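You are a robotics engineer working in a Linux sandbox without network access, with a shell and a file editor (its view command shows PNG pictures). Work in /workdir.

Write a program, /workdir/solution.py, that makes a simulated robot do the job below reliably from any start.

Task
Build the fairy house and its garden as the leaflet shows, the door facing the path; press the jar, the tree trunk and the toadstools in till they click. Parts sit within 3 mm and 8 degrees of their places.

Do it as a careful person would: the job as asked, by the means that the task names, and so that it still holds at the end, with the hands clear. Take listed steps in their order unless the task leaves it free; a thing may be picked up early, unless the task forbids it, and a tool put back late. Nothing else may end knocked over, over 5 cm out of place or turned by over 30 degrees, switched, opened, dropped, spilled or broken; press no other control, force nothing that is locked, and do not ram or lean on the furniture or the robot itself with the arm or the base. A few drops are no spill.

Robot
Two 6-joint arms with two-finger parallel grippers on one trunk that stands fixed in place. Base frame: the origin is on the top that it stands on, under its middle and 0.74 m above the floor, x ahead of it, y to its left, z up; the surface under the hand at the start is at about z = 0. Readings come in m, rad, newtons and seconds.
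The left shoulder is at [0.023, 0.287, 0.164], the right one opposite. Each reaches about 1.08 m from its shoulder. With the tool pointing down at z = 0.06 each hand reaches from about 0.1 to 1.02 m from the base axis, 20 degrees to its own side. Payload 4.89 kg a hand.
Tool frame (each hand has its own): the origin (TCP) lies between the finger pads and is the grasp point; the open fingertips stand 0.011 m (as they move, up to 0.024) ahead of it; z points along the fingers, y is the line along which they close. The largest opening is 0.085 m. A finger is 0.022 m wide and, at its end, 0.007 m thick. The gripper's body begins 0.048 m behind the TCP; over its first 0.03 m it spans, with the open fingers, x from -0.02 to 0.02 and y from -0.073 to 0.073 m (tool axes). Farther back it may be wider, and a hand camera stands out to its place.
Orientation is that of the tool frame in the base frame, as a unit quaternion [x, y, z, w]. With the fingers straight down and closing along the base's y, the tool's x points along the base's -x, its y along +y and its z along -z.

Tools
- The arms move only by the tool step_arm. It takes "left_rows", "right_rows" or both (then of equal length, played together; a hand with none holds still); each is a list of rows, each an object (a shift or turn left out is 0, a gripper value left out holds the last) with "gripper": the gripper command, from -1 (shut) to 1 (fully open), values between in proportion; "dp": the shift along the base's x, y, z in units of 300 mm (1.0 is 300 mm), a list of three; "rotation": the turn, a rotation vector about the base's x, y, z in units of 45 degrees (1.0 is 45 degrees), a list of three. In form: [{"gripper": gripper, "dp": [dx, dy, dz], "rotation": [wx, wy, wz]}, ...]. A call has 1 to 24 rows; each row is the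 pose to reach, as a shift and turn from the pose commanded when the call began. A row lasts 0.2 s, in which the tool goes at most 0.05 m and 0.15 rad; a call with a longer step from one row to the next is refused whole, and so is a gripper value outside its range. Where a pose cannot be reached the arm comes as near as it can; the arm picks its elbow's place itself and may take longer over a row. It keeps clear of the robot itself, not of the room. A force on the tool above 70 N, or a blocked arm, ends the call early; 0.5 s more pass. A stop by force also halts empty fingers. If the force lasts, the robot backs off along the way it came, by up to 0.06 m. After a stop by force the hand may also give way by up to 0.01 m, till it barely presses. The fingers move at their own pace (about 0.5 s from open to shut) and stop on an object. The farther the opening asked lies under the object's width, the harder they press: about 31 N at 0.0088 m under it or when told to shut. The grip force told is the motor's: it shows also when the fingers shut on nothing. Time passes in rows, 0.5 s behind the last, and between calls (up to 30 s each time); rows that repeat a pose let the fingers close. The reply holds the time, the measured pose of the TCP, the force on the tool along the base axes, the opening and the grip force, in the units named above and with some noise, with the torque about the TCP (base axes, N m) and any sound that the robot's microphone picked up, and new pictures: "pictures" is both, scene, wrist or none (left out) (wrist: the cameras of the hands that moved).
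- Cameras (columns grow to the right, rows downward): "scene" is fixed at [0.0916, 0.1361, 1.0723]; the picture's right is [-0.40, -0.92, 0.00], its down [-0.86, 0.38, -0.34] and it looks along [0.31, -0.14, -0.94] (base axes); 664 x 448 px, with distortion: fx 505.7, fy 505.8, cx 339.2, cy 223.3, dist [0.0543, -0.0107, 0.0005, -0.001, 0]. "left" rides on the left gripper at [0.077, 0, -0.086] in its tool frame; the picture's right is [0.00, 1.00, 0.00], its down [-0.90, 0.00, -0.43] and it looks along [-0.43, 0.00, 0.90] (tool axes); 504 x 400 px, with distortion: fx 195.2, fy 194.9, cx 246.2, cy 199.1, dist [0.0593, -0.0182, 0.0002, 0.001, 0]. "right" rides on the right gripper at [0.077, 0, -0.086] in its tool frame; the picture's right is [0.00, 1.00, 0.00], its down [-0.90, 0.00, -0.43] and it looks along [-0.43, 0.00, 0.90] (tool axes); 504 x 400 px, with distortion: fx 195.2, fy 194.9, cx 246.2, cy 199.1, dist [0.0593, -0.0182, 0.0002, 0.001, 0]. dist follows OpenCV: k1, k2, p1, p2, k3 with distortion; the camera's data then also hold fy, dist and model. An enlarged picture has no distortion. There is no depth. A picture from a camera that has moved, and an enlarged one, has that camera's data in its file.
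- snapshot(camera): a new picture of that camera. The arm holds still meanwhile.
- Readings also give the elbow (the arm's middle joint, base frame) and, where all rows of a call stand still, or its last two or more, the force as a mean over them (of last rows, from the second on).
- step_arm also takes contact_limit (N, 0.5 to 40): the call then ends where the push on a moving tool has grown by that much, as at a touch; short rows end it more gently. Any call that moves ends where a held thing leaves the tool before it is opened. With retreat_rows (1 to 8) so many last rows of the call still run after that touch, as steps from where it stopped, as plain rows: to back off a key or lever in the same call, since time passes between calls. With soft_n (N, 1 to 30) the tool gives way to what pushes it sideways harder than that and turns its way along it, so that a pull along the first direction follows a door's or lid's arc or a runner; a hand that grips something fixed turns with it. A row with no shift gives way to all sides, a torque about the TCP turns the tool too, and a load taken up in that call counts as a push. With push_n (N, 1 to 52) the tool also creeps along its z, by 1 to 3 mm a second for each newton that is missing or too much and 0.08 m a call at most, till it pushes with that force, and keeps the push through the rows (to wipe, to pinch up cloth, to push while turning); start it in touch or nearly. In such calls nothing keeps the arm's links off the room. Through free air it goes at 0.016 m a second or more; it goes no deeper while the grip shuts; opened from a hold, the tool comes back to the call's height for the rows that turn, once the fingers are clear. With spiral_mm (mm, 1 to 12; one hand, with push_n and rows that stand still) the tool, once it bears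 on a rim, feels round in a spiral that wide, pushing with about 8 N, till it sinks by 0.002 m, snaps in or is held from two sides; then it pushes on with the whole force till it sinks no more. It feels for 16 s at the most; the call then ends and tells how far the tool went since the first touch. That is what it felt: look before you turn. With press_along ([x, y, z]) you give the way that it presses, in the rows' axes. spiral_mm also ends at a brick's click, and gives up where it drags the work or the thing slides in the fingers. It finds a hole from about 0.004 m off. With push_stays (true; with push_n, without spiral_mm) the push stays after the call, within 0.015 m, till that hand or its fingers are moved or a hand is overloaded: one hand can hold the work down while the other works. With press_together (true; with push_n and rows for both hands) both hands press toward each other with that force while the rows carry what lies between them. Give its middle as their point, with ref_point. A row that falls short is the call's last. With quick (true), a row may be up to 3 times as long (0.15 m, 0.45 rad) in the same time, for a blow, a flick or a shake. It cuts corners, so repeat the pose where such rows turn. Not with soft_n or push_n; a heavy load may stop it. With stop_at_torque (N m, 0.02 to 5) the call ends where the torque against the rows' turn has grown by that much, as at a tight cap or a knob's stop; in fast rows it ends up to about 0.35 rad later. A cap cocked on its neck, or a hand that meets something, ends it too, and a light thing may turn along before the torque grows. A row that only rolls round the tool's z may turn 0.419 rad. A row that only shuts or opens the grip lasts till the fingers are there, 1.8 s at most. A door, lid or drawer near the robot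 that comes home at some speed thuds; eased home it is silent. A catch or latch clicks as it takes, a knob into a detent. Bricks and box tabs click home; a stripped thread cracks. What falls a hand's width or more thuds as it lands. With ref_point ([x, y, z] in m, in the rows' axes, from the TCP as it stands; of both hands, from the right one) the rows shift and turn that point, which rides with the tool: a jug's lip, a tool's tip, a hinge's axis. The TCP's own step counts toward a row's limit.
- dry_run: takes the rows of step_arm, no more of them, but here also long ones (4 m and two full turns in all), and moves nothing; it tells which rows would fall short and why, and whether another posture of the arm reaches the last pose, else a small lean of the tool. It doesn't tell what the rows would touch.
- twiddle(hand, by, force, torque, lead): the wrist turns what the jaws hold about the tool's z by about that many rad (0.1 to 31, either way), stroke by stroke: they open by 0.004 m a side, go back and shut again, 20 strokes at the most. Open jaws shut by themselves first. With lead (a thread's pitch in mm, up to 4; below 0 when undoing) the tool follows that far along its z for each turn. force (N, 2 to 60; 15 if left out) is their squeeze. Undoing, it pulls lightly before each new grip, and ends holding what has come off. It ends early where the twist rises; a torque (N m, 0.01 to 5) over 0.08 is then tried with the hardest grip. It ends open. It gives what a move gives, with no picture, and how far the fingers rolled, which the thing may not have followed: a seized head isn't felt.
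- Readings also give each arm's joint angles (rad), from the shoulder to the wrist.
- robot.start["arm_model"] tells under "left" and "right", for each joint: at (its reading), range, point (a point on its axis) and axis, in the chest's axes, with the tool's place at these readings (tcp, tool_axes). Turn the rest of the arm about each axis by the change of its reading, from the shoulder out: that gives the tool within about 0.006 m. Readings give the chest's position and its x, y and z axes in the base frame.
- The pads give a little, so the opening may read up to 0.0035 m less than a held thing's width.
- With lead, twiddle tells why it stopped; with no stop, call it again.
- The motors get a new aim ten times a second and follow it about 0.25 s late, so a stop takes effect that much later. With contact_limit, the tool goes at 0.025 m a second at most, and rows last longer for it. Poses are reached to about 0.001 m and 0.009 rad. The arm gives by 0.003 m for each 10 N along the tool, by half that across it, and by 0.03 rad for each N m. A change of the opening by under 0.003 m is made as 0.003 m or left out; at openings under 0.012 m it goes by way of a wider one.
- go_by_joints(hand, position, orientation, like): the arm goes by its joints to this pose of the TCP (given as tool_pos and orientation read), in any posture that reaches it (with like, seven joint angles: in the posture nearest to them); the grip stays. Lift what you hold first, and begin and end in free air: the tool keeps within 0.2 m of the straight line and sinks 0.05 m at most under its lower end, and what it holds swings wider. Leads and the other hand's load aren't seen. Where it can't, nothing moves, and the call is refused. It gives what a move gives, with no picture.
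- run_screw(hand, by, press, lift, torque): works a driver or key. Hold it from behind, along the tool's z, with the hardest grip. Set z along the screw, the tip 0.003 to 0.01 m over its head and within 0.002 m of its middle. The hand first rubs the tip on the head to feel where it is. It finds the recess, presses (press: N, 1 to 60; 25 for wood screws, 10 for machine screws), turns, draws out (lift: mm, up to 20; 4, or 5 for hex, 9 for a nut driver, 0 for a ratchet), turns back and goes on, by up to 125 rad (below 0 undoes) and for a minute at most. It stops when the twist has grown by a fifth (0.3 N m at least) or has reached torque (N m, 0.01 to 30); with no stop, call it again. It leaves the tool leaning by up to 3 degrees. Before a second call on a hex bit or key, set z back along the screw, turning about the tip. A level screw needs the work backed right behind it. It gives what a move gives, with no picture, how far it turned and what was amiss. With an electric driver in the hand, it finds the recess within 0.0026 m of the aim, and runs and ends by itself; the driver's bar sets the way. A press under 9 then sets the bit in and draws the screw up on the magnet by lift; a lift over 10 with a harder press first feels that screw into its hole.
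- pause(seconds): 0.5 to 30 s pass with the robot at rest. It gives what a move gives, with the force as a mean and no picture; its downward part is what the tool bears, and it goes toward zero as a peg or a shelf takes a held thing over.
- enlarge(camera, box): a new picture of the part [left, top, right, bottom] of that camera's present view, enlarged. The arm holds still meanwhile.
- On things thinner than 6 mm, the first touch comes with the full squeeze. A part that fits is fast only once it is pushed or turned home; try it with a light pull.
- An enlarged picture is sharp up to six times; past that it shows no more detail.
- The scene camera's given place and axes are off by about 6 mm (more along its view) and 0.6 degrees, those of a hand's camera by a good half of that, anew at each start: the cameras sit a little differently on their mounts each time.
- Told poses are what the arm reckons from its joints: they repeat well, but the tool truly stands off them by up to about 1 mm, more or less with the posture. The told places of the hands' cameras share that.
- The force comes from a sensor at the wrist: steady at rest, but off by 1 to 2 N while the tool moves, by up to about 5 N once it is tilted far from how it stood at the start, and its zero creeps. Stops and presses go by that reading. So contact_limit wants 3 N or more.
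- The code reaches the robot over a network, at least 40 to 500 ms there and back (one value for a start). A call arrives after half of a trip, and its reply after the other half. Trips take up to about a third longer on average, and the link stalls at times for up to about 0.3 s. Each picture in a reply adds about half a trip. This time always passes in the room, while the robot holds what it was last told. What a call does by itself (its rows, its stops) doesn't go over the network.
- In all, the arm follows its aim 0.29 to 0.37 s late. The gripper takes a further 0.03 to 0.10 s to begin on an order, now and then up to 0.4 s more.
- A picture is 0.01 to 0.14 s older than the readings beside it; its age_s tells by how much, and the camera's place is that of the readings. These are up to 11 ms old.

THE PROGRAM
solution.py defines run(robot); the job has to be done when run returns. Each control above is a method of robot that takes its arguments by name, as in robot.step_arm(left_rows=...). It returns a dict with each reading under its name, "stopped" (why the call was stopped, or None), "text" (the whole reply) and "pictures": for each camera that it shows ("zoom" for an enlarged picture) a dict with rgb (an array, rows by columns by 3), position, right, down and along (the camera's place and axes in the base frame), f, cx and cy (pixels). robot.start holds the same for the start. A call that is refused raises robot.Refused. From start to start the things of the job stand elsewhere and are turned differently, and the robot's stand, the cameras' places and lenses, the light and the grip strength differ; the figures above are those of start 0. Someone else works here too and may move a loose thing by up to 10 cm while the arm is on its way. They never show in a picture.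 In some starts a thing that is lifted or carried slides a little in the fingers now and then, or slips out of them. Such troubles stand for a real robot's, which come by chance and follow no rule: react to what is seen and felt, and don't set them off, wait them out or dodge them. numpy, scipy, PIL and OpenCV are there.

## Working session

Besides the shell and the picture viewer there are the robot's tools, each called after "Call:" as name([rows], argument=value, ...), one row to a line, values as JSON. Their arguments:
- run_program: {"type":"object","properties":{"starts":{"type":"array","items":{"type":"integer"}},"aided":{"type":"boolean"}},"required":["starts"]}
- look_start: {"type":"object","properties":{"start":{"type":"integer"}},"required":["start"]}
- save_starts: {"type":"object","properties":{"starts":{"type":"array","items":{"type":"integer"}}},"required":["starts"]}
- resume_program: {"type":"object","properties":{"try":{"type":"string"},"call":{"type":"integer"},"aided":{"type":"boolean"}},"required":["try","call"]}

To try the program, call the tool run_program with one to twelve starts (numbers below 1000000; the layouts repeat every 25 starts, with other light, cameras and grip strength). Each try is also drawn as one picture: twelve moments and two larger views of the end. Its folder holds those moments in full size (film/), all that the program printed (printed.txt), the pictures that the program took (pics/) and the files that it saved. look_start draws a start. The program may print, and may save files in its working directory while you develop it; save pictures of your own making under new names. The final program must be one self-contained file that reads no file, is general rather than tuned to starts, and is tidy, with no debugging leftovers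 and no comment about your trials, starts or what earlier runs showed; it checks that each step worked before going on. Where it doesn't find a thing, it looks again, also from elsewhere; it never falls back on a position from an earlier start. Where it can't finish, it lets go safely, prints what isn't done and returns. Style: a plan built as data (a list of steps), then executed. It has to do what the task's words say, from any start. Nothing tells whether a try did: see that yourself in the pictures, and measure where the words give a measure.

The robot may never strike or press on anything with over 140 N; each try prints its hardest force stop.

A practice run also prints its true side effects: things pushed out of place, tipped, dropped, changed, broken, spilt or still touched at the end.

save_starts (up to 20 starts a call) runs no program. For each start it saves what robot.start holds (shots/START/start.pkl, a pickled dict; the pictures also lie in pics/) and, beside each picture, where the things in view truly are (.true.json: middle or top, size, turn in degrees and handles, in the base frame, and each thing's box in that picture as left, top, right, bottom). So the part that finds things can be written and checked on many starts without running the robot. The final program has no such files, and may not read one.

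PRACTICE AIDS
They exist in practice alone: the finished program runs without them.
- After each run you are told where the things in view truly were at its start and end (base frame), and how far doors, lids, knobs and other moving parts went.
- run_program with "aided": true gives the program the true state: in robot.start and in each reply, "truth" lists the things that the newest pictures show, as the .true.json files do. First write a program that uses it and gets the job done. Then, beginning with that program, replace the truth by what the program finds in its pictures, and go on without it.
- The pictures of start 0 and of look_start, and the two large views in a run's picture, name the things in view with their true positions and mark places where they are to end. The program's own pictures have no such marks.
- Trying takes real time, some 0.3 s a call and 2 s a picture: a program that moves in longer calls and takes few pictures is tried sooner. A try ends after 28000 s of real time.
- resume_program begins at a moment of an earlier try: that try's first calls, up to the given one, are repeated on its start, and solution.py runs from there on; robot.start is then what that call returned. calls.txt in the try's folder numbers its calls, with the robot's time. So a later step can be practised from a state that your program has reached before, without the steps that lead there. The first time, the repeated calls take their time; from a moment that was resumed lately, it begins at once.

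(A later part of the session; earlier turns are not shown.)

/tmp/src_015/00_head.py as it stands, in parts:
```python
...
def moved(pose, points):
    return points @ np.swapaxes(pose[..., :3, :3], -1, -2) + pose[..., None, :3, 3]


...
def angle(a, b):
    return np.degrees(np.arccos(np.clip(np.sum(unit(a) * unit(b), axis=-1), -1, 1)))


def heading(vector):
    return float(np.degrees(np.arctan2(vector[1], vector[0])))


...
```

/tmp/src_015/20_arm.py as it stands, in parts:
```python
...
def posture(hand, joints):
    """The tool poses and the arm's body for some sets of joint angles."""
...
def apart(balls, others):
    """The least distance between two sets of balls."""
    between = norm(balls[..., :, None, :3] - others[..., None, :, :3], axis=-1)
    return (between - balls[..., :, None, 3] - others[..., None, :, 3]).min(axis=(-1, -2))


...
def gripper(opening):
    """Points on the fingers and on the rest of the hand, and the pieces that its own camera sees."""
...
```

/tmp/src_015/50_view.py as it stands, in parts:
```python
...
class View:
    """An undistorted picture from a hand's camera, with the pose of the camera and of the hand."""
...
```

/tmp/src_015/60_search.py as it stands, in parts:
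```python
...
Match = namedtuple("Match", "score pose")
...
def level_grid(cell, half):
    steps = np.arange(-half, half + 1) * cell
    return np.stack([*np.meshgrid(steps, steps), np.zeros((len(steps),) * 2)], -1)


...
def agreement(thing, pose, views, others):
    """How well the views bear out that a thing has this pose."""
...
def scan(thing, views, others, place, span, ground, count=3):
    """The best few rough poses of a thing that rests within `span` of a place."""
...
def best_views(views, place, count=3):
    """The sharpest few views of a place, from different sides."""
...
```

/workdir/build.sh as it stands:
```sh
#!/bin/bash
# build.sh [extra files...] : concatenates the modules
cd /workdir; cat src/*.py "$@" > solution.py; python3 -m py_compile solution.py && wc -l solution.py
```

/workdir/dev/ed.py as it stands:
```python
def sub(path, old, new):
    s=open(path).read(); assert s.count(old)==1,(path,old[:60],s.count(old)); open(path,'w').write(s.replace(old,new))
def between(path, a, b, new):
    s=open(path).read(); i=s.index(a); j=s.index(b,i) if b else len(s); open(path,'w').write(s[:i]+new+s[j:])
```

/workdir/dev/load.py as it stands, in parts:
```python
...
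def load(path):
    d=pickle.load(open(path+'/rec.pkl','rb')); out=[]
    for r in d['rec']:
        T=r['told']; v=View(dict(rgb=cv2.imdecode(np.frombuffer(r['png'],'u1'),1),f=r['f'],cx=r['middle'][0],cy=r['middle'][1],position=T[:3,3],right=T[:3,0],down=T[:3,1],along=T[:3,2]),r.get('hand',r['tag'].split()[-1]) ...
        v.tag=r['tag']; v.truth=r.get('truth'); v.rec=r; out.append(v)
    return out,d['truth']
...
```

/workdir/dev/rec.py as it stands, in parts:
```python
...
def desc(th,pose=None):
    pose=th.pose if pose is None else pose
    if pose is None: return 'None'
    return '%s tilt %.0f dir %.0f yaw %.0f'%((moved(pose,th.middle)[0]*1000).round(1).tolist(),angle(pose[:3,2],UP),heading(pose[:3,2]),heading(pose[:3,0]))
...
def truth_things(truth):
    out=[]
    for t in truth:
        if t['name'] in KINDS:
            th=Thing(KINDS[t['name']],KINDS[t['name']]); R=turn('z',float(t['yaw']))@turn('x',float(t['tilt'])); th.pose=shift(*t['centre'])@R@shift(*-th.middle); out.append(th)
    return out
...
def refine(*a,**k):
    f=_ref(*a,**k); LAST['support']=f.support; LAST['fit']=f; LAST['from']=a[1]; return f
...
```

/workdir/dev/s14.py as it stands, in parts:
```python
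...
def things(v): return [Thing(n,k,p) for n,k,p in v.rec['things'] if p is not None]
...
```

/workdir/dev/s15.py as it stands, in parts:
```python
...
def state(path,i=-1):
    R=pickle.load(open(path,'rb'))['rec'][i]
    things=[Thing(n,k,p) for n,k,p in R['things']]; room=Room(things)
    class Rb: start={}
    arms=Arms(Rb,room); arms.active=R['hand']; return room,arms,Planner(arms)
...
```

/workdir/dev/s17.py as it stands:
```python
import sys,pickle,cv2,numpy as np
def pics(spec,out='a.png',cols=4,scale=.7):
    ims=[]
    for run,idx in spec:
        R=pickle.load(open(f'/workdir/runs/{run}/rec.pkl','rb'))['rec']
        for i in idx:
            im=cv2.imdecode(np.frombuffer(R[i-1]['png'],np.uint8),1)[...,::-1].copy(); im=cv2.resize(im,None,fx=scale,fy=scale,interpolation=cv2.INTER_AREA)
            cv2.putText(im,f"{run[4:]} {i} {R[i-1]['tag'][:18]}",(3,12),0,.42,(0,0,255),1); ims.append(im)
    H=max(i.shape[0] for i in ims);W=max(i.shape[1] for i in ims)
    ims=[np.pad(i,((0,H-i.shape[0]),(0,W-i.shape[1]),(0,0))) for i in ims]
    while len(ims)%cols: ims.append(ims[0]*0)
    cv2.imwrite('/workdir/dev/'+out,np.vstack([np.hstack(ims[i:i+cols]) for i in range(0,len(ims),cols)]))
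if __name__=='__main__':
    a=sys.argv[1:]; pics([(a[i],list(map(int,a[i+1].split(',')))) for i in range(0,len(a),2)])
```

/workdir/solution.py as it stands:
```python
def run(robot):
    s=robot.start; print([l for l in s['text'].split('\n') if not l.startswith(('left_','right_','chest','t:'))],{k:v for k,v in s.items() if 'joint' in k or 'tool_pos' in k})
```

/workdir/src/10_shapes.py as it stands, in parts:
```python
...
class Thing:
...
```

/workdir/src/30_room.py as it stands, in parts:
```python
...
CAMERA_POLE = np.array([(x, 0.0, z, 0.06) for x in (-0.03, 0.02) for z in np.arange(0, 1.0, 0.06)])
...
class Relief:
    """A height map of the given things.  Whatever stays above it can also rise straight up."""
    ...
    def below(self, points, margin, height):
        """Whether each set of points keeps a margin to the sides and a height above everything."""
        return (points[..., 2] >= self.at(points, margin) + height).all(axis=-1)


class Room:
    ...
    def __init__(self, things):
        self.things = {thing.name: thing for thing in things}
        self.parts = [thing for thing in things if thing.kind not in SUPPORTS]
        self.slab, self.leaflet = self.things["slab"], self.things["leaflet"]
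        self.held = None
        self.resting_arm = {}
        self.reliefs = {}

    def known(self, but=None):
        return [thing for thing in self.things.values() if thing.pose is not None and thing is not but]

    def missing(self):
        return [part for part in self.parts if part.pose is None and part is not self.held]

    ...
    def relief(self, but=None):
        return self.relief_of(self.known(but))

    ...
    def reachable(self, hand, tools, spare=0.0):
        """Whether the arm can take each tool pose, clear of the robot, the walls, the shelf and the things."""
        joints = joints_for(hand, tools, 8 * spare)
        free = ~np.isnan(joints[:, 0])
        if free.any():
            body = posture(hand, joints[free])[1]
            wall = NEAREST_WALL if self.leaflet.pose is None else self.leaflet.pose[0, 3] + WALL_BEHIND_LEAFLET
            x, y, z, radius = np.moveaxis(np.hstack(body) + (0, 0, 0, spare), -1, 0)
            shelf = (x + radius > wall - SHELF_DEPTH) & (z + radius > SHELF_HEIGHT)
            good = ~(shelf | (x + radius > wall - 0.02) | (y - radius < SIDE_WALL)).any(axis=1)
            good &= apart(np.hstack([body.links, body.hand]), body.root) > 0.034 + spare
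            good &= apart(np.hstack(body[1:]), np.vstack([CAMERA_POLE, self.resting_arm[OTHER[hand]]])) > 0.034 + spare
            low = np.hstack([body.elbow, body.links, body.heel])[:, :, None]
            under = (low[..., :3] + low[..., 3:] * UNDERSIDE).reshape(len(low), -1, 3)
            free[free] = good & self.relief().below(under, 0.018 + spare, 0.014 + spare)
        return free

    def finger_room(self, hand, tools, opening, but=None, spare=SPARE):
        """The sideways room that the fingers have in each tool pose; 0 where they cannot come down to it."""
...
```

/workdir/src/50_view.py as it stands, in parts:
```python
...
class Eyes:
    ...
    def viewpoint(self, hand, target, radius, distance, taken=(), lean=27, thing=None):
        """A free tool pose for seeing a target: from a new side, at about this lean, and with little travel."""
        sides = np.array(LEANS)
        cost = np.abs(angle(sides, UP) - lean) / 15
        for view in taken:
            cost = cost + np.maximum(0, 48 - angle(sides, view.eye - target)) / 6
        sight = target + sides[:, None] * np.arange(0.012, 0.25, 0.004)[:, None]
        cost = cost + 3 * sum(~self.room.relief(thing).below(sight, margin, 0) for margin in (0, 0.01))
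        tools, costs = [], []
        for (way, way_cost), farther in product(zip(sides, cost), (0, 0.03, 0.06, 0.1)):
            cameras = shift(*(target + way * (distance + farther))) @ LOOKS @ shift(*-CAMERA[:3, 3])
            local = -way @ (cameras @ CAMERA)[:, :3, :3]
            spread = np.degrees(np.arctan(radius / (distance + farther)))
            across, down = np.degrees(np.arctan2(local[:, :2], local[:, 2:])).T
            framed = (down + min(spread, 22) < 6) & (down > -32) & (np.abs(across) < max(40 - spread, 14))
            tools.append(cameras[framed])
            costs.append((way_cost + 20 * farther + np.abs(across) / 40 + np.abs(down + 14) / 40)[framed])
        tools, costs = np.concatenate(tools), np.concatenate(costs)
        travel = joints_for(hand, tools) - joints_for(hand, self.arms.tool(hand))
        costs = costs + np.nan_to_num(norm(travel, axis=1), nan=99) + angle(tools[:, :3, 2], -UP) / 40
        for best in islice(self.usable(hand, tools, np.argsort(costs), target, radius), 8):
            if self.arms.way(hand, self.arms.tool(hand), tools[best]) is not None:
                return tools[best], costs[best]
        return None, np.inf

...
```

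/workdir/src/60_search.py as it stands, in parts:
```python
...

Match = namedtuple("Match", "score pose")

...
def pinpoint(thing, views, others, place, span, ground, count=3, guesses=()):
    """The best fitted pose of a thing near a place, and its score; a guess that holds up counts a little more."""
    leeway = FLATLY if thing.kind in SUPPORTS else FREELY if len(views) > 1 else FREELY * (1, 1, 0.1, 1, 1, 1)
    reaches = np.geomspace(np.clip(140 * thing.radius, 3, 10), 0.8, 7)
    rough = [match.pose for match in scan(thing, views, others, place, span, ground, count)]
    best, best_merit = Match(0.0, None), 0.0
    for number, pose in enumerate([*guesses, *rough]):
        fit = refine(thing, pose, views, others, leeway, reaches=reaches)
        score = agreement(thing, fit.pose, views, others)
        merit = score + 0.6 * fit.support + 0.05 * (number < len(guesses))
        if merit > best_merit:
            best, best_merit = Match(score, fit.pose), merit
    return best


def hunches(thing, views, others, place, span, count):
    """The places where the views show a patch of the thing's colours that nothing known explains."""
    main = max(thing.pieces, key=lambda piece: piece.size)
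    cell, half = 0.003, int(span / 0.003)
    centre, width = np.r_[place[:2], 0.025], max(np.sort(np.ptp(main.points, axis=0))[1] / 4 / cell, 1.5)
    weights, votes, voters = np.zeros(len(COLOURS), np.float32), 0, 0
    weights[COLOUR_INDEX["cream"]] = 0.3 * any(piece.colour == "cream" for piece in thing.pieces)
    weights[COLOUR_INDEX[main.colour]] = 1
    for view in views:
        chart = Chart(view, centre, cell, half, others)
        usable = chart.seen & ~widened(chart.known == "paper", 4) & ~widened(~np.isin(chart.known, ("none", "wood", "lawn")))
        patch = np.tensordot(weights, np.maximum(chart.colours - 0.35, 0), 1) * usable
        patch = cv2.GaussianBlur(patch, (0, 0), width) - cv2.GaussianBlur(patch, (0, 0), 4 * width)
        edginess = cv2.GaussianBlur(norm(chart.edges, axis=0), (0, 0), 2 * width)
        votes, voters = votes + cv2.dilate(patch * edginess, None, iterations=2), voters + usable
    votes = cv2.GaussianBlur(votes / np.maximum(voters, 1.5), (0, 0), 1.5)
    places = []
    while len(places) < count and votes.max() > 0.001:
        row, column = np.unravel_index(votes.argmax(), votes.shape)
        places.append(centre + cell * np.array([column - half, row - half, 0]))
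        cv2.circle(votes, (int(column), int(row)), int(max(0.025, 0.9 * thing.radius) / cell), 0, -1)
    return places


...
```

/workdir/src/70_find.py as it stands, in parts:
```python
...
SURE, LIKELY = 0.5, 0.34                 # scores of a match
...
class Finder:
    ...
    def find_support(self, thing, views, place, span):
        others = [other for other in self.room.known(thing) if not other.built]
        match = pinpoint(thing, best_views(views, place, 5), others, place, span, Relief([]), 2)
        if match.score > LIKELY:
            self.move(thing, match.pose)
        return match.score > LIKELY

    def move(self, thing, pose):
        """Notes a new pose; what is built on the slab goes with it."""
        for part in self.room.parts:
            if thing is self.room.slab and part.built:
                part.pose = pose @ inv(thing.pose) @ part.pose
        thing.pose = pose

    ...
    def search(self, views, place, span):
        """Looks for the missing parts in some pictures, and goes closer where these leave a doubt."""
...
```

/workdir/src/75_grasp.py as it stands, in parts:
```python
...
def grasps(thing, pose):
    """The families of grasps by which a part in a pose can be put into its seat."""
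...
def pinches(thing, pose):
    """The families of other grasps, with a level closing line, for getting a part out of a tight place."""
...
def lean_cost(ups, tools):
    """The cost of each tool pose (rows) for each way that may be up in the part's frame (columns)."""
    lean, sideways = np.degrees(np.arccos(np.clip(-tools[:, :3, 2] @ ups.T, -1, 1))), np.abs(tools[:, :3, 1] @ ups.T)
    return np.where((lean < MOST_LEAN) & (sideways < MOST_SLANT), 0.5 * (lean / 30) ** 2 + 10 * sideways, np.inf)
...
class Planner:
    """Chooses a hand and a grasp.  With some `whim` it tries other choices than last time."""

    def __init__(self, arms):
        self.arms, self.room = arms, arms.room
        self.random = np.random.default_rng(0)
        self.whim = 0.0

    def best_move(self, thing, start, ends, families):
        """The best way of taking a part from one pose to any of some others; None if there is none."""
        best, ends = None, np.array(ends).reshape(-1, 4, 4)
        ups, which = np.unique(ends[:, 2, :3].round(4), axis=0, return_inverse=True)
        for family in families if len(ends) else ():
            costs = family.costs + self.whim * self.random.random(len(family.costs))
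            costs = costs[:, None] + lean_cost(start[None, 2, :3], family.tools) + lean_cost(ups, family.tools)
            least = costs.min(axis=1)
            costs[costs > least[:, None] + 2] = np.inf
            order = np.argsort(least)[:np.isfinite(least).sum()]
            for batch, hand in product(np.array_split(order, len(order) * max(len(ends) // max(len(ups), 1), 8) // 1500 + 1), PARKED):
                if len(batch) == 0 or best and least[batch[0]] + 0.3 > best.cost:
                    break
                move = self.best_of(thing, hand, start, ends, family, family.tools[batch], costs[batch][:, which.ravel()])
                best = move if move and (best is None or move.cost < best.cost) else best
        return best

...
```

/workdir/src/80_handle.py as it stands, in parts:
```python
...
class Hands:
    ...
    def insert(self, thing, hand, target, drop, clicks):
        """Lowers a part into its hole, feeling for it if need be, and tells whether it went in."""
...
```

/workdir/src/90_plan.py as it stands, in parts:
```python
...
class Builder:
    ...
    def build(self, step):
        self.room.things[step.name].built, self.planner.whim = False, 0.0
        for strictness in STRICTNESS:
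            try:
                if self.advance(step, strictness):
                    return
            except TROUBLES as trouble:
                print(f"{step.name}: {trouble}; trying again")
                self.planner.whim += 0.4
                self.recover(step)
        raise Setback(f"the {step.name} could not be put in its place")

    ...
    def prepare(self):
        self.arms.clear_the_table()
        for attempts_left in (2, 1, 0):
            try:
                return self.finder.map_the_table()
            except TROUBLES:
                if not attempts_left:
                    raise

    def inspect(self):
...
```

Call:
resume_program(try="016_start14", call=245, aided=true)

```text
start 14: the program ran to its end; ended at 478 s after 0 calls; force stops 0; side effects: none; picture: runs/018_start14/film.png
truly, at the start (base frame, m): garden slab middle [0.332, 0.059, 0.016], turned -91.0 degrees; small electric candle middle [0.215, 0.219, 0.037], turned 90.0 degrees; spotted roof middle [0.35, 0.361, 0.043], turned 91.0 degrees; chimney pot middle [0.211, 0.436, 0.008], turned 174.0 degrees; tree crown middle [0.238, 0.371, 0.037], turned 91.0 degrees; little bird middle [0.27, 0.318, 0.024], turned -89.0 degrees; picket fence middle [0.175, -0.168, 0.029], turned -90.0 degrees; picket fence middle [0.175, -0.262, 0.029], turned -90.0 degrees; picket fence middle [0.23, -0.168, 0.029], turned -90.0 degrees; picket fence middle [0.23, -0.262, 0.029], turned -90.0 degrees; garden arch middle [0.35, -0.215, 0.042], turned -90.0 degrees; cottage jar middle [0.364, 0.269, 0.057], turned -54.0 degrees; tree trunk middle [0.305, 0.243, 0.043], turned 91.0 degrees; toadstool middle [0.238, -0.342, 0.01], turned -64.0 degrees; toadstool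 middle [0.366, -0.348, 0.01], turned -46.0 degrees; toadstool middle [0.241, -0.1, 0.01], turned -152.0 degrees
truly, at the end (base frame, m): garden slab middle [0.332, 0.059, 0.016], turned -91.0 degrees; small electric candle middle [0.362, 0.058, 0.047], turned 70.0 degrees; spotted roof middle [0.35, 0.361, 0.043], turned 91.0 degrees; chimney pot middle [0.211, 0.436, 0.008], turned 174.0 degrees; tree crown middle [0.238, 0.371, 0.037], turned 91.0 degrees; little bird middle [0.27, 0.318, 0.024], turned -89.0 degrees; picket fence middle [0.175, -0.168, 0.029], turned -90.0 degrees; picket fence middle [0.175, -0.262, 0.029], turned -90.0 degrees; picket fence middle [0.23, -0.168, 0.029], turned -90.0 degrees; picket fence middle [0.23, -0.262, 0.029], turned -90.0 degrees; garden arch middle [0.35, -0.215, 0.042], turned -90.0 degrees; cottage jar middle [0.362, 0.058, 0.061], turned -91.0 degrees; tree trunk middle [0.305, 0.243, 0.043], turned 91.0 degrees; toadstool middle [0.238, -0.342, 0.01], turned -64.0 degrees; toadstool middle [0.309, 0.002, 0.032], turned 122.0 degrees; toadstool middle [0.312, 0.118, 0.032], turned 24.0 degrees
['right hand out of reach, approached as far as the arm can: row 1 (row 1: the arm would meet the other arm; short by 0.018 m and 0.105 rad)', "right joints allow a turn about the tool's z of: [3.316, -2.793]"] {'left_tool_pos': [0.3797, 0.5794, 0.2696], 'left_joint angles': [-0.85, -0.384, 0.0, 2.075, 1.695, 1.567, -0.852], 'right_tool_pos': [0.2952, 0.0133, 0.1367], 'right_joint angles': [1.241, 0.623, 0.0, 1.616, 0.998, 2.677, -0.284], "right joints allow a turn about the tool's z of": [3.316, -2.793]}
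```

Call:
resume_program(try="016_start4", call=298, aided=true)

```text
start 4: the program ran to its end; ended at 567 s after 0 calls; force stops 0; side effects: none; picture: runs/019_start4/film.png
truly, at the start (base frame, m): garden slab middle [0.356, 0.038, 0.016], turned -95.0 degrees; small electric candle middle [0.281, 0.275, 0.037], turned -52.0 degrees; spotted roof middle [0.381, 0.38, 0.043], turned 94.0 degrees; chimney pot middle [0.228, 0.318, 0.022], turned 94.0 degrees; tree crown middle [0.269, 0.384, 0.037], turned 94.0 degrees; little bird middle [0.303, 0.333, 0.024], turned -86.0 degrees; picket fence middle [0.225, -0.168, 0.029], turned -90.0 degrees; picket fence middle [0.225, -0.262, 0.029], turned -90.0 degrees; picket fence middle [0.28, -0.168, 0.029], turned -90.0 degrees; picket fence middle [0.28, -0.262, 0.029], turned -90.0 degrees; garden arch middle [0.4, -0.215, 0.042], turned -90.0 degrees; cottage jar middle [0.441, 0.24, 0.047], turned -16.0 degrees; tree trunk middle [0.342, 0.26, 0.043], turned 94.0 degrees; toadstool middle [0.385, -0.349, 0.01], turned 107.0 degrees; toadstool middle [0.34, -0.215, 0.028], turned 90.0 degrees; toadstool middle [0.209, -0.352, 0.01], turned -95.0 degrees
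truly, at the end (base frame, m): garden slab middle [0.356, 0.038, 0.016], turned -95.0 degrees; small electric candle middle [0.385, 0.036, 0.047], turned -88.0 degrees; spotted roof middle [0.381, 0.38, 0.043], turned 94.0 degrees; tree crown middle [0.269, 0.384, 0.037], turned 94.0 degrees; little bird middle [0.303, 0.333, 0.024], turned -86.0 degrees; picket fence middle [0.225, -0.168, 0.029], turned -90.0 degrees; picket fence middle [0.225, -0.262, 0.029], turned -90.0 degrees; picket fence middle [0.28, -0.168, 0.029], turned -90.0 degrees; picket fence middle [0.28, -0.262, 0.029], turned -90.0 degrees; garden arch middle [0.4, -0.215, 0.042], turned -90.0 degrees; cottage jar middle [0.386, 0.035, 0.061], turned -94.0 degrees; tree trunk middle [0.416, 0.119, 0.047], turned 73.0 degrees; toadstool middle [0.403, -0.044, 0.032], turned -148.0 degrees; toadstool middle [0.329, -0.018, 0.032], turned 115.0 degrees; toadstool middle [0.339, 0.097, 0.032], turned 30.0 degrees; house board middle [0.322, 0.329, 0.009], turned -86.0 degrees
["left hand out of reach, approached as far as the arm can: row 10 (row 10: the arm would meet the robot's body; short by 0.004 m and 0.07 rad)", "left joints allow a turn about the tool's z of: [5.411, -0.524]"] {'left_tool_pos': [0.2562, 0.4472, 0.1731], 'left_joint angles': [-0.822, -0.908, 0.0, 2.503, 1.58, 1.607, 2.48], 'right_tool_pos': [0.3808, -0.5202, 0.2703], 'right_joint angles': [-0.714, -0.443, 0.0, 2.105, 1.66, 1.569, -0.716], "left joints allow a turn about the tool's z of": [5.411, -0.524]}
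```

```bash
cd /workdir; ./build.sh dev/rec.py; cd dev; cat > s22.py <<'E'
from s15 import *
room,arms,pl=state('../runs/016_start12/rec.pkl')
def clear(hand,j):
    T,b=posture(hand,np.array([j])); allb=np.hstack(b)[0]
    def near(x,o):
        d=norm(x[:,None,:3]-o[None,:,:3],axis=-1)-x[:,None,3]-o[None,:,3]; i,k=np.unravel_index(d.argmin(),d.shape); return int(d[i,k]*1000),x[i].round(2).tolist(),o[k].round(2).tolist()
    print(hand,T[0,:3,3].round(3),'\n  other',near(allb,room.resting_arm[OTHER[hand]]),'\n  pole',near(allb,CAMERA_POLE),'\n  self',near(np.hstack([b.links,b.hand])[0],b.root[0]), 'elbow',b.elbow[0,0].round(2),b.root[0,-1].round(2))
clear('left',[1.183,.522,1.012,1.393,1.995,-1.192])
clear('right',[1.241,0.623,1.616,0.998,2.677,-0.284])
clear('left',[-0.822,-0.908,2.503,1.58,1.607,2.48])
E
python3 s22.py
```

```text
1948 solution.py
left [ 0.282 -0.215  0.314] 
  other (53, [0.16, -0.18, 0.55, 0.04], [0.02, -0.21, 0.52, 0.05]) 
  pole (61, [0.01, 0.17, 0.53, 0.05], [0.02, 0.0, 0.54, 0.06]) 
  self (120, [0.2, 0.07, 0.54, 0.04], [0.01, 0.17, 0.53, 0.05]) elbow [0.14 0.22 0.53 0.04] [0.01 0.17 0.53 0.05]
right [0.295 0.013 0.137] 
  other (40, [0.11, 0.19, 0.17, 0.04], [0.18, 0.32, 0.16, 0.06]) 
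  pole (34, [0.01, -0.14, 0.51, 0.05], [0.02, 0.0, 0.48, 0.06]) 
  self (120, [0.18, -0.07, 0.41, 0.04], [0.01, -0.14, 0.51, 0.05]) elbow [ 0.14 -0.19  0.51  0.04] [ 0.01 -0.14  0.51  0.05]
left [0.256 0.447 0.173] 
  other (212, [-0.07, 0.08, 0.43, 0.05], [0.01, -0.2, 0.55, 0.05]) 
  pole (-21, [-0.07, 0.08, 0.43, 0.05], [-0.03, 0.0, 0.42, 0.06]) 
  self (47, [0.26, 0.4, 0.17, 0.02], [0.18, 0.31, 0.16, 0.06]) elbow [-0.17  0.17  0.43  0.04] [-0.07  0.08  0.43  0.05]
```

```bash
cd /workdir
cd dev; cat > s23.py <<'E'
from load import *
import solution as S
for run in sys.argv[1:]:
    d=pickle.load(open(f'/workdir/runs/{run}/rec.pkl','rb')); d['rec']=d['rec'][:4]; os.makedirs('/tmp/r',exist_ok=True); pickle.dump(d,open('/tmp/r/rec.pkl','wb')) if 0 else None
    V=[]
    for r in d['rec']:
        T=r['told']; V.append(View(dict(rgb=cv2.imdecode(np.frombuffer(r['png'],'u1'),1),f=r['f'],cx=r['middle'][0],cy=r['middle'][1],position=T[:3,3],right=T[:3,0],down=T[:3,1],along=T[:3,2]),r['hand'],np.eye(4),r['tool'],r['opening']))
    slab=[t for t in truth_things(d['truth']) if t.kind=='slab'][0]; L=Thing('l','leaflet'); out=[]
    for n in (2,4):
        place=slab.centre+(0.2,0,0); vs=best_views(V[:n],place,5); c=[]
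        for m in scan(L,vs,[slab],place,0.2,Relief([]),4):
            f=S._ref(L,m.pose,vs,[slab],FLATLY,reaches=np.geomspace(10,0.8,7)); c.append((agreement(L,f.pose,vs,[slab]),f.support,moved(f.pose,L.middle)[0][:2]*1000))
        c.sort(key=lambda x:-x[0]-0.6*x[1]); other=[x for x in c if norm(x[2]-c[0][2])>25][:1]
        out.append('%d: '%len(vs)+' / '.join('%.2f %.2f %s'%(a,b,p.round().astype(int)) for a,b,p in c[:1]+other))
    print(run,' || '.join(out),flush=True)
E
sed -i '1i import os' s23.py; export OPENBLAS_NUM_THREADS=1; python3 s23.py 016_start{8,20,4,12,2,15} > f1.txt & python3 s23.py 016_start{14,18,21,13} 015_start{0,9} > f2.txt; wait; cat f1.txt f2.txt
```

```text
016_start8 1: 0.14 0.23 [620 210] / 0.07 0.14 [556 240] || 3: 0.36 0.53 [626  55] / 0.26 0.49 [624 197]
016_start20 2: 0.20 0.31 [ 519 -130] / 0.19 0.24 [501 104] || 4: 0.34 0.89 [580  78] / 0.22 0.34 [512  92]
016_start4 2: 0.23 0.78 [585  44] / 0.17 0.31 [515 -90] || 4: 0.38 0.61 [583  41] / 0.16 0.26 [517 -80]
016_start12 2: 0.26 0.74 [608 -48] / 0.26 0.41 [556 -56] || 3: 0.30 0.51 [608 -56] / 0.24 0.20 [556 -45]
016_start2 2: 0.26 0.78 [573  34] / 0.24 0.36 [ 502 -173] || 4: 0.35 0.67 [573  34] / 0.23 0.32 [502  67]
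016_start15 2: 0.26 0.53 [523  39] / 0.20 0.26 [463  34] || 4: 0.31 0.60 [523  38] / 0.25 0.29 [462  33]
016_start14 2: 0.30 0.81 [514  28] || 4: 0.35 0.73 [513  28]
016_start18 2: 0.26 0.84 [560 -67] || 4: 0.34 0.79 [560 -67] / 0.16 0.23 [495 -66]
016_start21 2: 0.29 0.82 [584  19] / 0.09 0.17 [429 -20] || 4: 0.40 0.73 [584  19] / 0.19 0.14 [549   7]
016_start13 1: 0.38 0.84 [625 150] / 0.30 0.35 [587 153] || 1: 0.38 0.84 [625 150] / 0.30 0.35 [587 153]
015_start0 2: 0.29 0.67 [624 -67] / 0.16 0.27 [ 547 -106] || 4: 0.39 0.63 [621 -67] / 0.26 0.28 [604 -95]
015_start9 2: 0.27 0.79 [581 -50] / 0.20 0.36 [512 147] || 4: 0.37 0.73 [582 -50] / 0.20 0.24 [515 124]
```

```bash
cd /workdir; python3 - <<'E'
import sys; sys.path.insert(0,'dev')
from ed import *
sub('src/60_search.py','Match = namedtuple("Match", "score pose")','Match = namedtuple("Match", "score pose merit", defaults=(0.0,))')
between('src/60_search.py','    best, best_merit = Match','def hunches','''    best = Match(0.0, None)
    for number, pose in enumerate([*guesses, *rough]):
        fit = refine(thing, pose, views, others, leeway, reaches=reaches)
        score = agreement(thing, fit.pose, views, others)
        merit = score + 0.6 * fit.support + 0.05 * (number < len(guesses))
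        if merit > best.merit:
            best = Match(score, fit.pose, merit)
    return best


''')
sub('src/60_search.py','"""The best fitted pose of a thing near a place, and its score; a guess that holds up counts a little more."""','"""The best fitted pose of a thing near a place.  Its merit counts its score, clear edges, and being a guess."""')
sub('src/70_find.py','''Relief([]), 2)
        if match.score > LIKELY:
            self.move(thing, match.pose)
        return match.score > LIKELY''','''Relief([]), 4)
        if match.merit > CONVINCING:
            self.move(thing, match.pose)
        return match.merit > CONVINCING''')
sub('src/70_find.py','SIDES =','CONVINCING = 0.62                        # merit of a match\nSIDES =')
p='src/30_room.py'
sub(p,'''            good &= apart(np.hstack(body[1:]), np.vstack([CAMERA_POLE, self.resting_arm[OTHER[hand]]])) > 0.034 + spare
''','''            good &= apart(np.hstack(body[1:]), self.resting_arm[OTHER[hand]]) > 0.066 + spare
            good &= apart(np.hstack(body[1:]), CAMERA_POLE) > 0.034 + spare
            good &= apart(body.root, CAMERA_POLE) > spare
''')
sub(p,'''        self.reliefs = {}
''','''        self.reliefs = {}
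        self.random, self.whim = np.random.default_rng(0), 0.0

    def whims(self, count):
        """Chance costs that grow with each setback, so that a new attempt differs from the last."""
        return self.whim * self.random.random(count)
''')
p='src/75_grasp.py'
sub(p,'''        self.random = np.random.default_rng(0)
        self.whim = 0.0
''','')
sub(p,'self.whim * self.random.random(len(family.costs))','self.room.whims(len(family.costs))')
sub(p,'"""Chooses a hand and a grasp.  With some `whim` it tries other choices than last time."""','"""Chooses a hand and a grasp."""')
p='src/90_plan.py'
sub(p,'.built, self.planner.whim =','.built, self.room.whim ='); sub(p,'self.planner.whim += 0.4','self.room.whim += 0.4')
sub(p,'''                if not attempts_left:
                    raise
''','''                self.room.whim += 0.8
                if not attempts_left:
                    raise
''')
sub('src/50_view.py','cost = np.abs(angle(sides, UP) - lean) / 15','cost = np.abs(angle(sides, UP) - lean) / 15 + 2 * self.room.whims(len(sides))')
E
./build.sh dev/rec.py; grep -v hunch runs/016_start18/log.txt | grep -E "fence|yellow" | grep -v "transfer\|BUILT\|in_hand\|left" | cut -c1-175 | head -40
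```

```text
1955 solution.py
 133.8 mapped yellow toadstool [457.9, 483.0, 20.6] tilt 30 dir -171 yaw -88
 133.8 mapped right front fence [280.0, -362.3, 29.8] tilt 0 dir -38 yaw 90
 133.8 mapped right side fence [224.8, -362.5, 29.6] tilt 1 dir -39 yaw 90
 285.7 examine yellow toadstool pic 43 0.20 None True 
 330.1 examine yellow toadstool pic 51 0.72 [295.1, -425.9, 11.2] tilt 71 dir -18 yaw 69 True | err [0.1, -0.9, 1.2] true tilt 72 yaw 149.0
 340.0 examine right front fence pic 53 0.77 [279.5, -362.6, 28.9] tilt 0 dir 42 yaw 90 True | err [-0.5, -0.6, -0.1] true tilt 0 yaw -90.0
 340.0 PLAN right front fence #161 right cost 0.1 w 6+0 open 20/20 lean 0/0 to [285.0, -362.0, 40.0] tilt 0 dir 42 yaw 90 
 356.9 track right front fence pic 54 sup 0.99 moved [0.6, -0.7, 0.0] | err [0.0, -1.2, -0.1] true tilt 0 yaw -90.0
 379.4 examine yellow toadstool pic 56 0.70 [294.6, -425.6, 10.4] tilt 71 dir -19 yaw 72 True | err [-0.4, -0.6, 0.4] true tilt 72 yaw 148.0
 389.8 examine right front fence pic 58 0.74 [271.0, -363.0, 33.9] tilt 28 dir -180 yaw -90 True | err [0.0, -1.0, 0.9] true tilt 28 yaw -90.0
 389.8 PLAN right front fence #185 right cost 1.4 w 58+0 open 72/72 lean 17/17 to [285.0, -362.0, 38.5] tilt 28 dir -180 yaw -90 
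 397.6 track right front fence pic 59 sup 0.97 moved [1.2, 0.0, 0.0] | err [1.2, -1.0, 0.9] true tilt 28 yaw -90.0
 420.1 examine yellow toadstool pic 61 0.69 [295.5, -425.4, 11.4] tilt 71 dir -19 yaw 72 True | err [0.5, -0.4, 1.4] true tilt 72 yaw 141.0
 432.3 examine right front fence pic 63 0.70 [272.6, -362.1, 22.3] tilt 90 dir -180 yaw -90 True | err [-0.4, -0.1, 1.3] true tilt 90 yaw -90.0
 432.3 PLAN right front fence #206 right cost 3.3 w 58+4 open 68/72 lean 17/17 to [285.0, -362.0, 21.3] tilt 90 dir -180 yaw -90 
 439.9 track right front fence pic 64 sup 0.97 moved [1.1, -0.4, -0.0] | err [0.7, -0.5, 1.3] true tilt 90 yaw -90.0
 461.6 examine yellow toadstool pic 66 0.69 [295.7, -425.5, 11.2] tilt 71 dir -19 yaw 72 True | err [0.7, -0.5, 1.2] true tilt 72 yaw 141.0
 471.4 examine right front fence pic 68 0.68 [284.1, -362.4, 22.5] tilt 90 dir 179 yaw -91 True | err [0.1, -0.4, 1.5] true tilt 90 yaw -91.0
 471.4 PLAN right front fence #227 right cost 2.8 w 34+4 open 46/48 lean 17/17 to [285.0, -362.0, 21.3] tilt 90 dir 179 yaw -91 
 481.4 track right front fence pic 69 sup 0.95 moved [-0.1, 0.2, -0.0] | err [-0.0, -0.2, 1.4] true tilt 90 yaw -91.0
 490.3   ! pick_up the fingers closed to 0 mm on the right front fence, which is not as planned
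 526.7 examine yellow toadstool pic 77 0.69 [295.9, -424.9, 9.8] tilt 70 dir -20 yaw 72 True | err [0.9, 0.1, -0.2] true tilt 72 yaw 140.0
 539.8 examine right front fence pic 79 0.67 [280.8, -363.3, 22.6] tilt 90 dir -177 yaw -87 True | err [-0.2, -0.3, 1.6] true tilt 90 yaw -87.0
 539.8 PLAN right front fence #259 right cost 3.3 w 34+4 open 46/48 lean 17/17 to [285.0, -361.2, 21.3] tilt 90 dir -177 yaw -87 
 549.5 track right front fence pic 80 sup 0.94 moved [-0.2, 0.6, -0.0] | err [-0.5, 0.3, 1.5] true tilt 90 yaw -87.0
 574.3 examine yellow toadstool pic 82 0.72 [295.2, -425.6, 11.3] tilt 70 dir -19 yaw 72 True | err [0.2, -0.6, 1.3] true tilt 72 yaw 140.0
 574.3 PLAN yellow toadstool #276 right cost 14.5 w 34+4 open 44/48 lean 34/34 to [270.0, -136.2, 32.5] tilt 70 dir -19 yaw 72 
 589.9 track yellow toadstool pic 83 sup 0.90 moved [0.8, 1.6, 0.0] | err [1.0, 1.1, 1.3] true tilt 72 yaw 140.0
 616.8 examine yellow toadstool pic 85 0.68 [267.4, -144.2, 32.7] tilt 71 dir -32 yaw 56 True | err [0.4, -1.2, 0.7] true tilt 72 yaw -146.0
 616.8 PLAN yellow toadstool #296 right cost 1.9 w 26+0 open 40/40 lean 41/30 to [305.6, 11.4, 32.1] tilt 0 dir -12 yaw 106 SEAT
 623.9 track yellow toadstool pic 86 sup 0.98 moved [0.6, -1.0, 0.0] | err [1.0, -2.1, 0.8] true tilt 72 yaw -146.0
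 663.1 examine yellow toadstool pic 90 0.75 [305.7, 10.6, 32.8] tilt 0 dir -21 yaw 105 True | err [-0.3, -0.4, 0.8] true tilt 2 yaw -120.0
1215.6 examine right front fence pic 171 0.66 [283.8, -361.4, 22.1] tilt 91 dir -177 yaw -87 True | err [-0.2, -0.4, 1.1] true tilt 90 yaw -87.0
1215.6 PLAN right front fence #644 right cost 3.4 w 58+4 open 68/72 lean 17/17 to [285.0, -361.3, 21.5] tilt 91 dir -177 yaw -87 
1248.3 track right front fence pic 172 sup 0.94 moved [1.3, -0.6, -0.0] | err [1.0, -1.0, 1.0] true tilt 90 yaw -87.0
1269.7 examine right front fence pic 174 0.68 [284.6, -363.9, 21.1] tilt 90 dir -178 yaw -88 True | err [0.6, -0.9, 0.1] true tilt 90 yaw -88.0
1269.7 PLAN right front fence #662 right cost 2.8 w 34+4 open 46/48 lean 17/17 to [285.0, -361.3, 21.3] tilt 90 dir -178 yaw -88 
1295.2 track right front fence pic 175 sup 0.96 moved [-0.4, -0.2, 0.0] | err [0.2, -1.1, 0.2] true tilt 90 yaw -88.0
1318.2 examine right front fence pic 177 0.69 [284.4, -360.6, 21.7] tilt 90 dir -178 yaw -88 True | err [-0.6, -0.6, 0.7] true tilt 90 yaw -88.0
1318.2 PLAN right front fence #679 right cost 2.3 w 34+4 open 46/48 lean 17/17 to [285.0, -361.3, 21.4] tilt 90 dir -178 yaw -88 
```

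```bash
cd /workdir/dev; cat > s19.py <<'E'
from s15 import *
ims=[]
for spec in sys.argv[1:]:
    run,i,name=spec.split(':')
    room,arms,pl=state(f'../runs/{run}/rec.pkl',int(i)); th=room.things[name]; print(spec,desc(th),th.pose[2,:3].round(2))
    for tag,fams in (('exact',grasps(th,th.pose)),('pinch',pinches(th,th.pose))):
      out=[]
      for fam in fams:
        ok=np.isfinite(lean_cost(th.pose[None,2,:3],fam.tools))[:,0]; T=th.pose@fam.tools[ok]
        if not len(T): continue
        f=gripper(round(fam.width+SLACK+fam.wider,3)); rel=room.relief(None if fam.wider else th); rel2=room.relief(th)
        pf=rel.below(moved(T,f.fingers),.002,.0012); pb=rel.below(moved(T,f.body),.006,.005); pf2=rel2.below(moved(T,f.fingers),.002,.0012)
        if pf2.any(): out.append('w%.0f+%.0f n%d f%d(%d) both%d %s'%(fam.width*1000,fam.wider*1000,len(T),pf.sum(),pf2.sum(),(pf&pb).sum(),[int((room.finger_room(h,T,fam.width+SLACK+fam.wider,None if fam.wider else th)>0).sum()) for h in PARKED]))
      print('  ',tag,' | '.join(out))
    g=level_grid(0.0004,200)+th.centre; H=room.relief().at(g); ims.append(cv2.applyColorMap(np.clip(H*5000,0,255).astype('u1'),cv2.COLORMAP_VIRIDIS))
cv2.imwrite('a.png',np.hstack(ims))
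E
python3 s19.py "016_start18:51:yellow toadstool"; cd ..; for s in 2 13 21; do echo == $s; grep -v hunch runs/016_start$s/log.txt | awk '/BUILT tree crown/{f=1} f' | grep -v "check_slab\|! transfer\|track bird\|! locate" | cut -c1-200 | head -$([ $s = 21 ] && echo 42 || echo 16); done
```

```text
016_start18:51:yellow toadstool [295.1, -425.9, 11.2] tilt 71 dir -18 yaw 69 [-0.13  0.94  0.32]
   exact 
   pinch w28+4 n252 f0(2) both0 [0, 0] | w36+4 n130 f0(2) both0 [0, 0] | w34+4 n74 f0(2) both0 [0, 0] | w42+4 n796 f8(8) both8 [0, 0] | w32+4 n158 f2(2) both2 [0, 0]
== 2
 592.4 BUILT tree crown [0.7, 0.6, 0.7] 0.0 cpu 153
 599.2 examine bird pic 82 0.79 [185.3, 450.4, 8.0] tilt 107 dir 15 yaw -128 True | err [1.3, -0.6, 0.0] true tilt 107 yaw -130.0
 599.2 PLAN bird #332 left cost 6.0 w 26+4 open 36/40 lean 34/34 to [225.0, 345.1, 26.4] tilt 107 dir -45 yaw 172 
 632.7   lower short -0.4
 633.9   holding 25.2
 644.5    #346 {'contact_limit': 4.5} [238.3, 335.1, 45.3] [0.9, -0.7, -0.6] 0.0252  in row 9 (left hand): touch; the commanded pose now lies on the row's line, as far along as  []
 644.5   lower short 0.6
 655.4 examine bird pic 85 0.73 [224.9, 344.9, 26.7] tilt 106 dir -45 yaw 121 True | err [0.9, -0.1, 0.7] true tilt 107 yaw 169.0
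 655.4 PLAN bird #353 left cost 3.4 w 22+4 open 32/36 lean 17/17 to [225.0, 345.1, 26.9] tilt 106 dir -45 yaw 121 
 689.8   lower short 0.3
 691.0   holding 22.3
 697.6   lower short 0.3
 706.0 examine bird pic 88 0.71 [227.4, 346.9, 27.5] tilt 110 dir -50 yaw 175 True | err [0.4, -0.1, 1.5] true tilt 110 yaw 175.0
 706.0 PLAN bird #371 left cost 4.5 w 16+4 open 26/30 lean 17/17 to [225.0, 345.1, 26.7] tilt 110 dir -50 yaw 175 
 746.3   lower short 0.1
 747.5   holding 15.9
== 13
 676.2 BUILT tree crown [0.6, -1.2, 0.2] 0.0 cpu 134
 683.6 examine bird pic 101 0.86 [286.4, 485.1, 8.4] tilt 88 dir 134 yaw -147 True | err [0.4, 0.1, 0.4] true tilt 88 yaw -146.0
 683.6 PLAN bird #385 left cost 5.1 w 22+4 open 32/36 lean 17/17 to [285.0, 294.5, 26.2] tilt 88 dir 74 yaw 153 
 703.8   lower short 0.2
 705.0   holding 21.7
 713.0   lower short 0.1
 721.3 examine bird pic 104 0.65 [280.8, 299.7, 27.6] tilt 109 dir 68 yaw 160 True | err [0.8, 0.7, 1.6] true tilt 110 yaw -66.0
 721.3 PLAN bird #402 left cost 12.9 w 16+0 open 30/30 lean 19/90 to [390.8, 14.2, 112.0] tilt 0 dir 144 yaw 164 SEAT
 734.6   lower short 0.7
 735.8   holding 16.0
 743.5    #411 {} [394.0, 15.2, 147.0] [0.7, -4.5, 2.3] 0.0  in row 11 (left hand): the held thing left the tool; the commanded pose is now the measured  ['heard: thud']
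1977.5   ! build the bird could not be put in its place
== 21
 990.6 BUILT tree crown [1.3, 0.4, 0.8] 0.0 cpu 253
 997.9 examine bird pic 125 0.79 [366.3, 430.5, 9.2] tilt 103 dir 66 yaw -157 True | err [0.3, 0.5, 0.2] true tilt 103 yaw -156.0
 997.9 PLAN bird #462 left cost 6.0 w 22+4 open 32/36 lean 17/17 to [270.0, 388.3, 26.7] tilt 103 dir 66 yaw -157 
1025.1   lower short -0.5
1027.9   ! pick_up the fingers closed to 0 mm on the bird, which is not as planned
1066.7 examine bird pic 134 0.89 [406.6, 438.6, 8.4] tilt 88 dir -35 yaw 54 True | err [-0.4, 0.6, -0.6] true tilt 88 yaw 53.0
1066.7 PLAN bird #488 left cost 4.1 w 34+4 open 44/48 lean 0/0 to [360.0, 238.2, 26.9] tilt 88 dir -95 yaw -6 
1088.4   lower short 0.1
1090.3   holding 33.7
1102.7   lower short -0.0
1113.2 examine bird pic 137 0.84 [357.8, 239.7, 26.7] tilt 88 dir -95 yaw -7 True | err [-1.2, 0.7, -0.3] true tilt 88 yaw -7.0
1113.2 PLAN bird #507 left cost 11.8 w 16+9 open 33/30 lean 7/82 to [451.2, 146.6, 109.0] tilt 0 dir -41 yaw -58 SEAT
1127.1   lower short 0.5
1128.6   holding 15.5
1137.1   ! in_hand the bird has slid in the fingers
1151.0   lower short -0.2
1189.2 examine bird pic 147 0.81 [351.6, 250.5, 26.7] tilt 89 dir -87 yaw 4 True | err [0.6, 0.5, -0.3] true tilt 88 yaw 5.0
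1189.2 PLAN bird #545 left cost 12.0 w 16+9 open 31/30 lean 4/90 to [450.4, 146.8, 106.0] tilt 0 dir -42 yaw 32 SEAT
1217.2   lower short -0.5
1218.7   holding 15.8
1226.5 in_hand bird pic 149 sup 0.53 foot moved [2.4, -0.8, 0.1] rot 14 belief | err [-2.5, -9.8, -3.0]  seen | err [-0.8, -6.7, -3.6] true tilt 17 yaw -29.0
1229.8 track tree crown pic 150 sup 0.62 moved [0.2, 1.6, -0.0] | err [0.2, 2.3, 0.8] true tilt 1 yaw 45.0
1235.3    #564 {'contact_limit': 4.5} [455.8, 162.8, 119.8] [1.9, -1.2, 0.9] 0.0158  in row 13 (left hand): touch; the commanded pose now lies on the row's line, as far along as []
1235.3   lower short 2.5
1253.2 examine bird pic 153 0.39 None True 
1325.3 examine bird pic 167 0.07 None True 
1518.8 examine bird pic 208 0.06 None True 
1706.4 examine bird pic 249 0.08 None True 
2079.3 examine bird pic 329 0.08 None True 
Traceback (most recent call last):
  File "solution.py", line 1946, in run
    try: _run(Spy(robot))
         ~~~~^^^^^^^^^^^^
  File "solution.py", line 1851, in run
    builder.build(step)
    ~~~~~~~~~~~~~^^^^^^
  File "solution.py", line 1901, in g
    try: r=f(self,*a,**k)
           ~^^^^^^^^^^^^^
  File "solution.py", line 1813, in build
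    if self.advance(step, strictness):
       ~~~~~~~~~~~~^^^^^^^^^^^^^^^^^^
```

```bash
cd /workdir
cd dev; cat > s24.py <<'E'
import re,glob,sys
sys.path.insert(0,'/workdir')
from solution import *
seen=set()
for f in sorted(glob.glob('../runs/01[56]_start*/log.txt')):
    for l in open(f):
        m=re.search(r'examine bird pic (\d+) ([\d.]+) \[.*?, ([\d.]+)\] tilt (\d+) .*true tilt (\d+) yaw (\S+)',l)
        if m and int(m[5])>60:
            R=pickle.load(open(f.replace('log.txt','rec.pkl'),'rb'))['rec'] if f not in seen else R; seen.add(f)
            if int(m[1])<len(R):
                p=[p for n,k,p in R[int(m[1])]['things'] if n=='bird'][0]
                if p is not None: print(f[8:19],m[1],m[2],'tilt',m[4],m[5],'roll %.0f'%heading(p[2,:3]),'low %.1f'%(1000*moved(p,Thing('b','bird').points)[:,2].min()),end=' | ')
E
python3 s24.py; python3 s17.py 016_start21 152,153,134,137,149; 
```

```text
015_start13 120 0.84 tilt 88 88 roll 168 low 0.3 | 015_start13 131 0.80 tilt 110 110 roll -18 low -0.0 | 015_start13 140 0.88 tilt 88 88 roll 34 low -0.9 | 015_start13 149 0.85 tilt 90 88 roll 148 low 0.5 | 015_start13 158 0.87 tilt 88 88 roll 146 low -0.3 | 015_start13 167 0.88 tilt 88 88 roll 132 low -0.6 | 015_start13 178 0.89 tilt 88 88 roll 132 low 0.3 | 015_start13 191 0.89 tilt 88 88 roll 49 low -0.0 | 015_start13 221 0.87 tilt 103 103 roll 26 low 0.1 | 015_start2/ 94 0.78 tilt 107 107 roll -169 low -0.4 | 015_start2/ 106 0.66 tilt 88 88 roll -161 low 0.3 | 015_start2/ 109 0.78 tilt 88 88 roll 132 low 17.8 | 016_start13 101 0.86 tilt 88 88 roll 168 low 0.2 | 016_start13 104 0.65 tilt 109 110 roll 97 low 12.3 | 016_start2/ 82 0.79 tilt 107 107 roll -168 low -0.3 | 016_start2/ 85 0.73 tilt 106 107 roll 176 low 17.8 | 016_start2/ 88 0.71 tilt 110 110 roll -161 low 18.8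 | 016_start2/ 91 0.77 tilt 106 107 roll 180 low 17.9 | 016_start2/ 94 0.71 tilt 110 110 roll -161 low 18.5 | 016_start2/ 97 0.77 tilt 107 107 roll -174 low 18.1 | 016_start2/ 100 0.72 tilt 110 110 roll -161 low 18.1 | 016_start2/ 103 0.77 tilt 109 110 roll -177 low 17.6 | 016_start2/ 112 0.74 tilt 110 110 roll -163 low 17.5 | 016_start2/ 115 0.73 tilt 110 110 roll -162 low 18.3 | 016_start2/ 118 0.68 tilt 110 110 roll -160 low 18.2 | 016_start2/ 121 0.68 tilt 106 107 roll -169 low 18.2 | 016_start21 125 0.79 tilt 103 103 roll 168 low 0.5 | 016_start21 134 0.89 tilt 88 88 roll 132 low -0.4 | 016_start21 137 0.84 tilt 88 88 roll 130 low 17.7 | 016_start21 147 0.81 tilt 89 88 roll 49 low 17.7 | 
```

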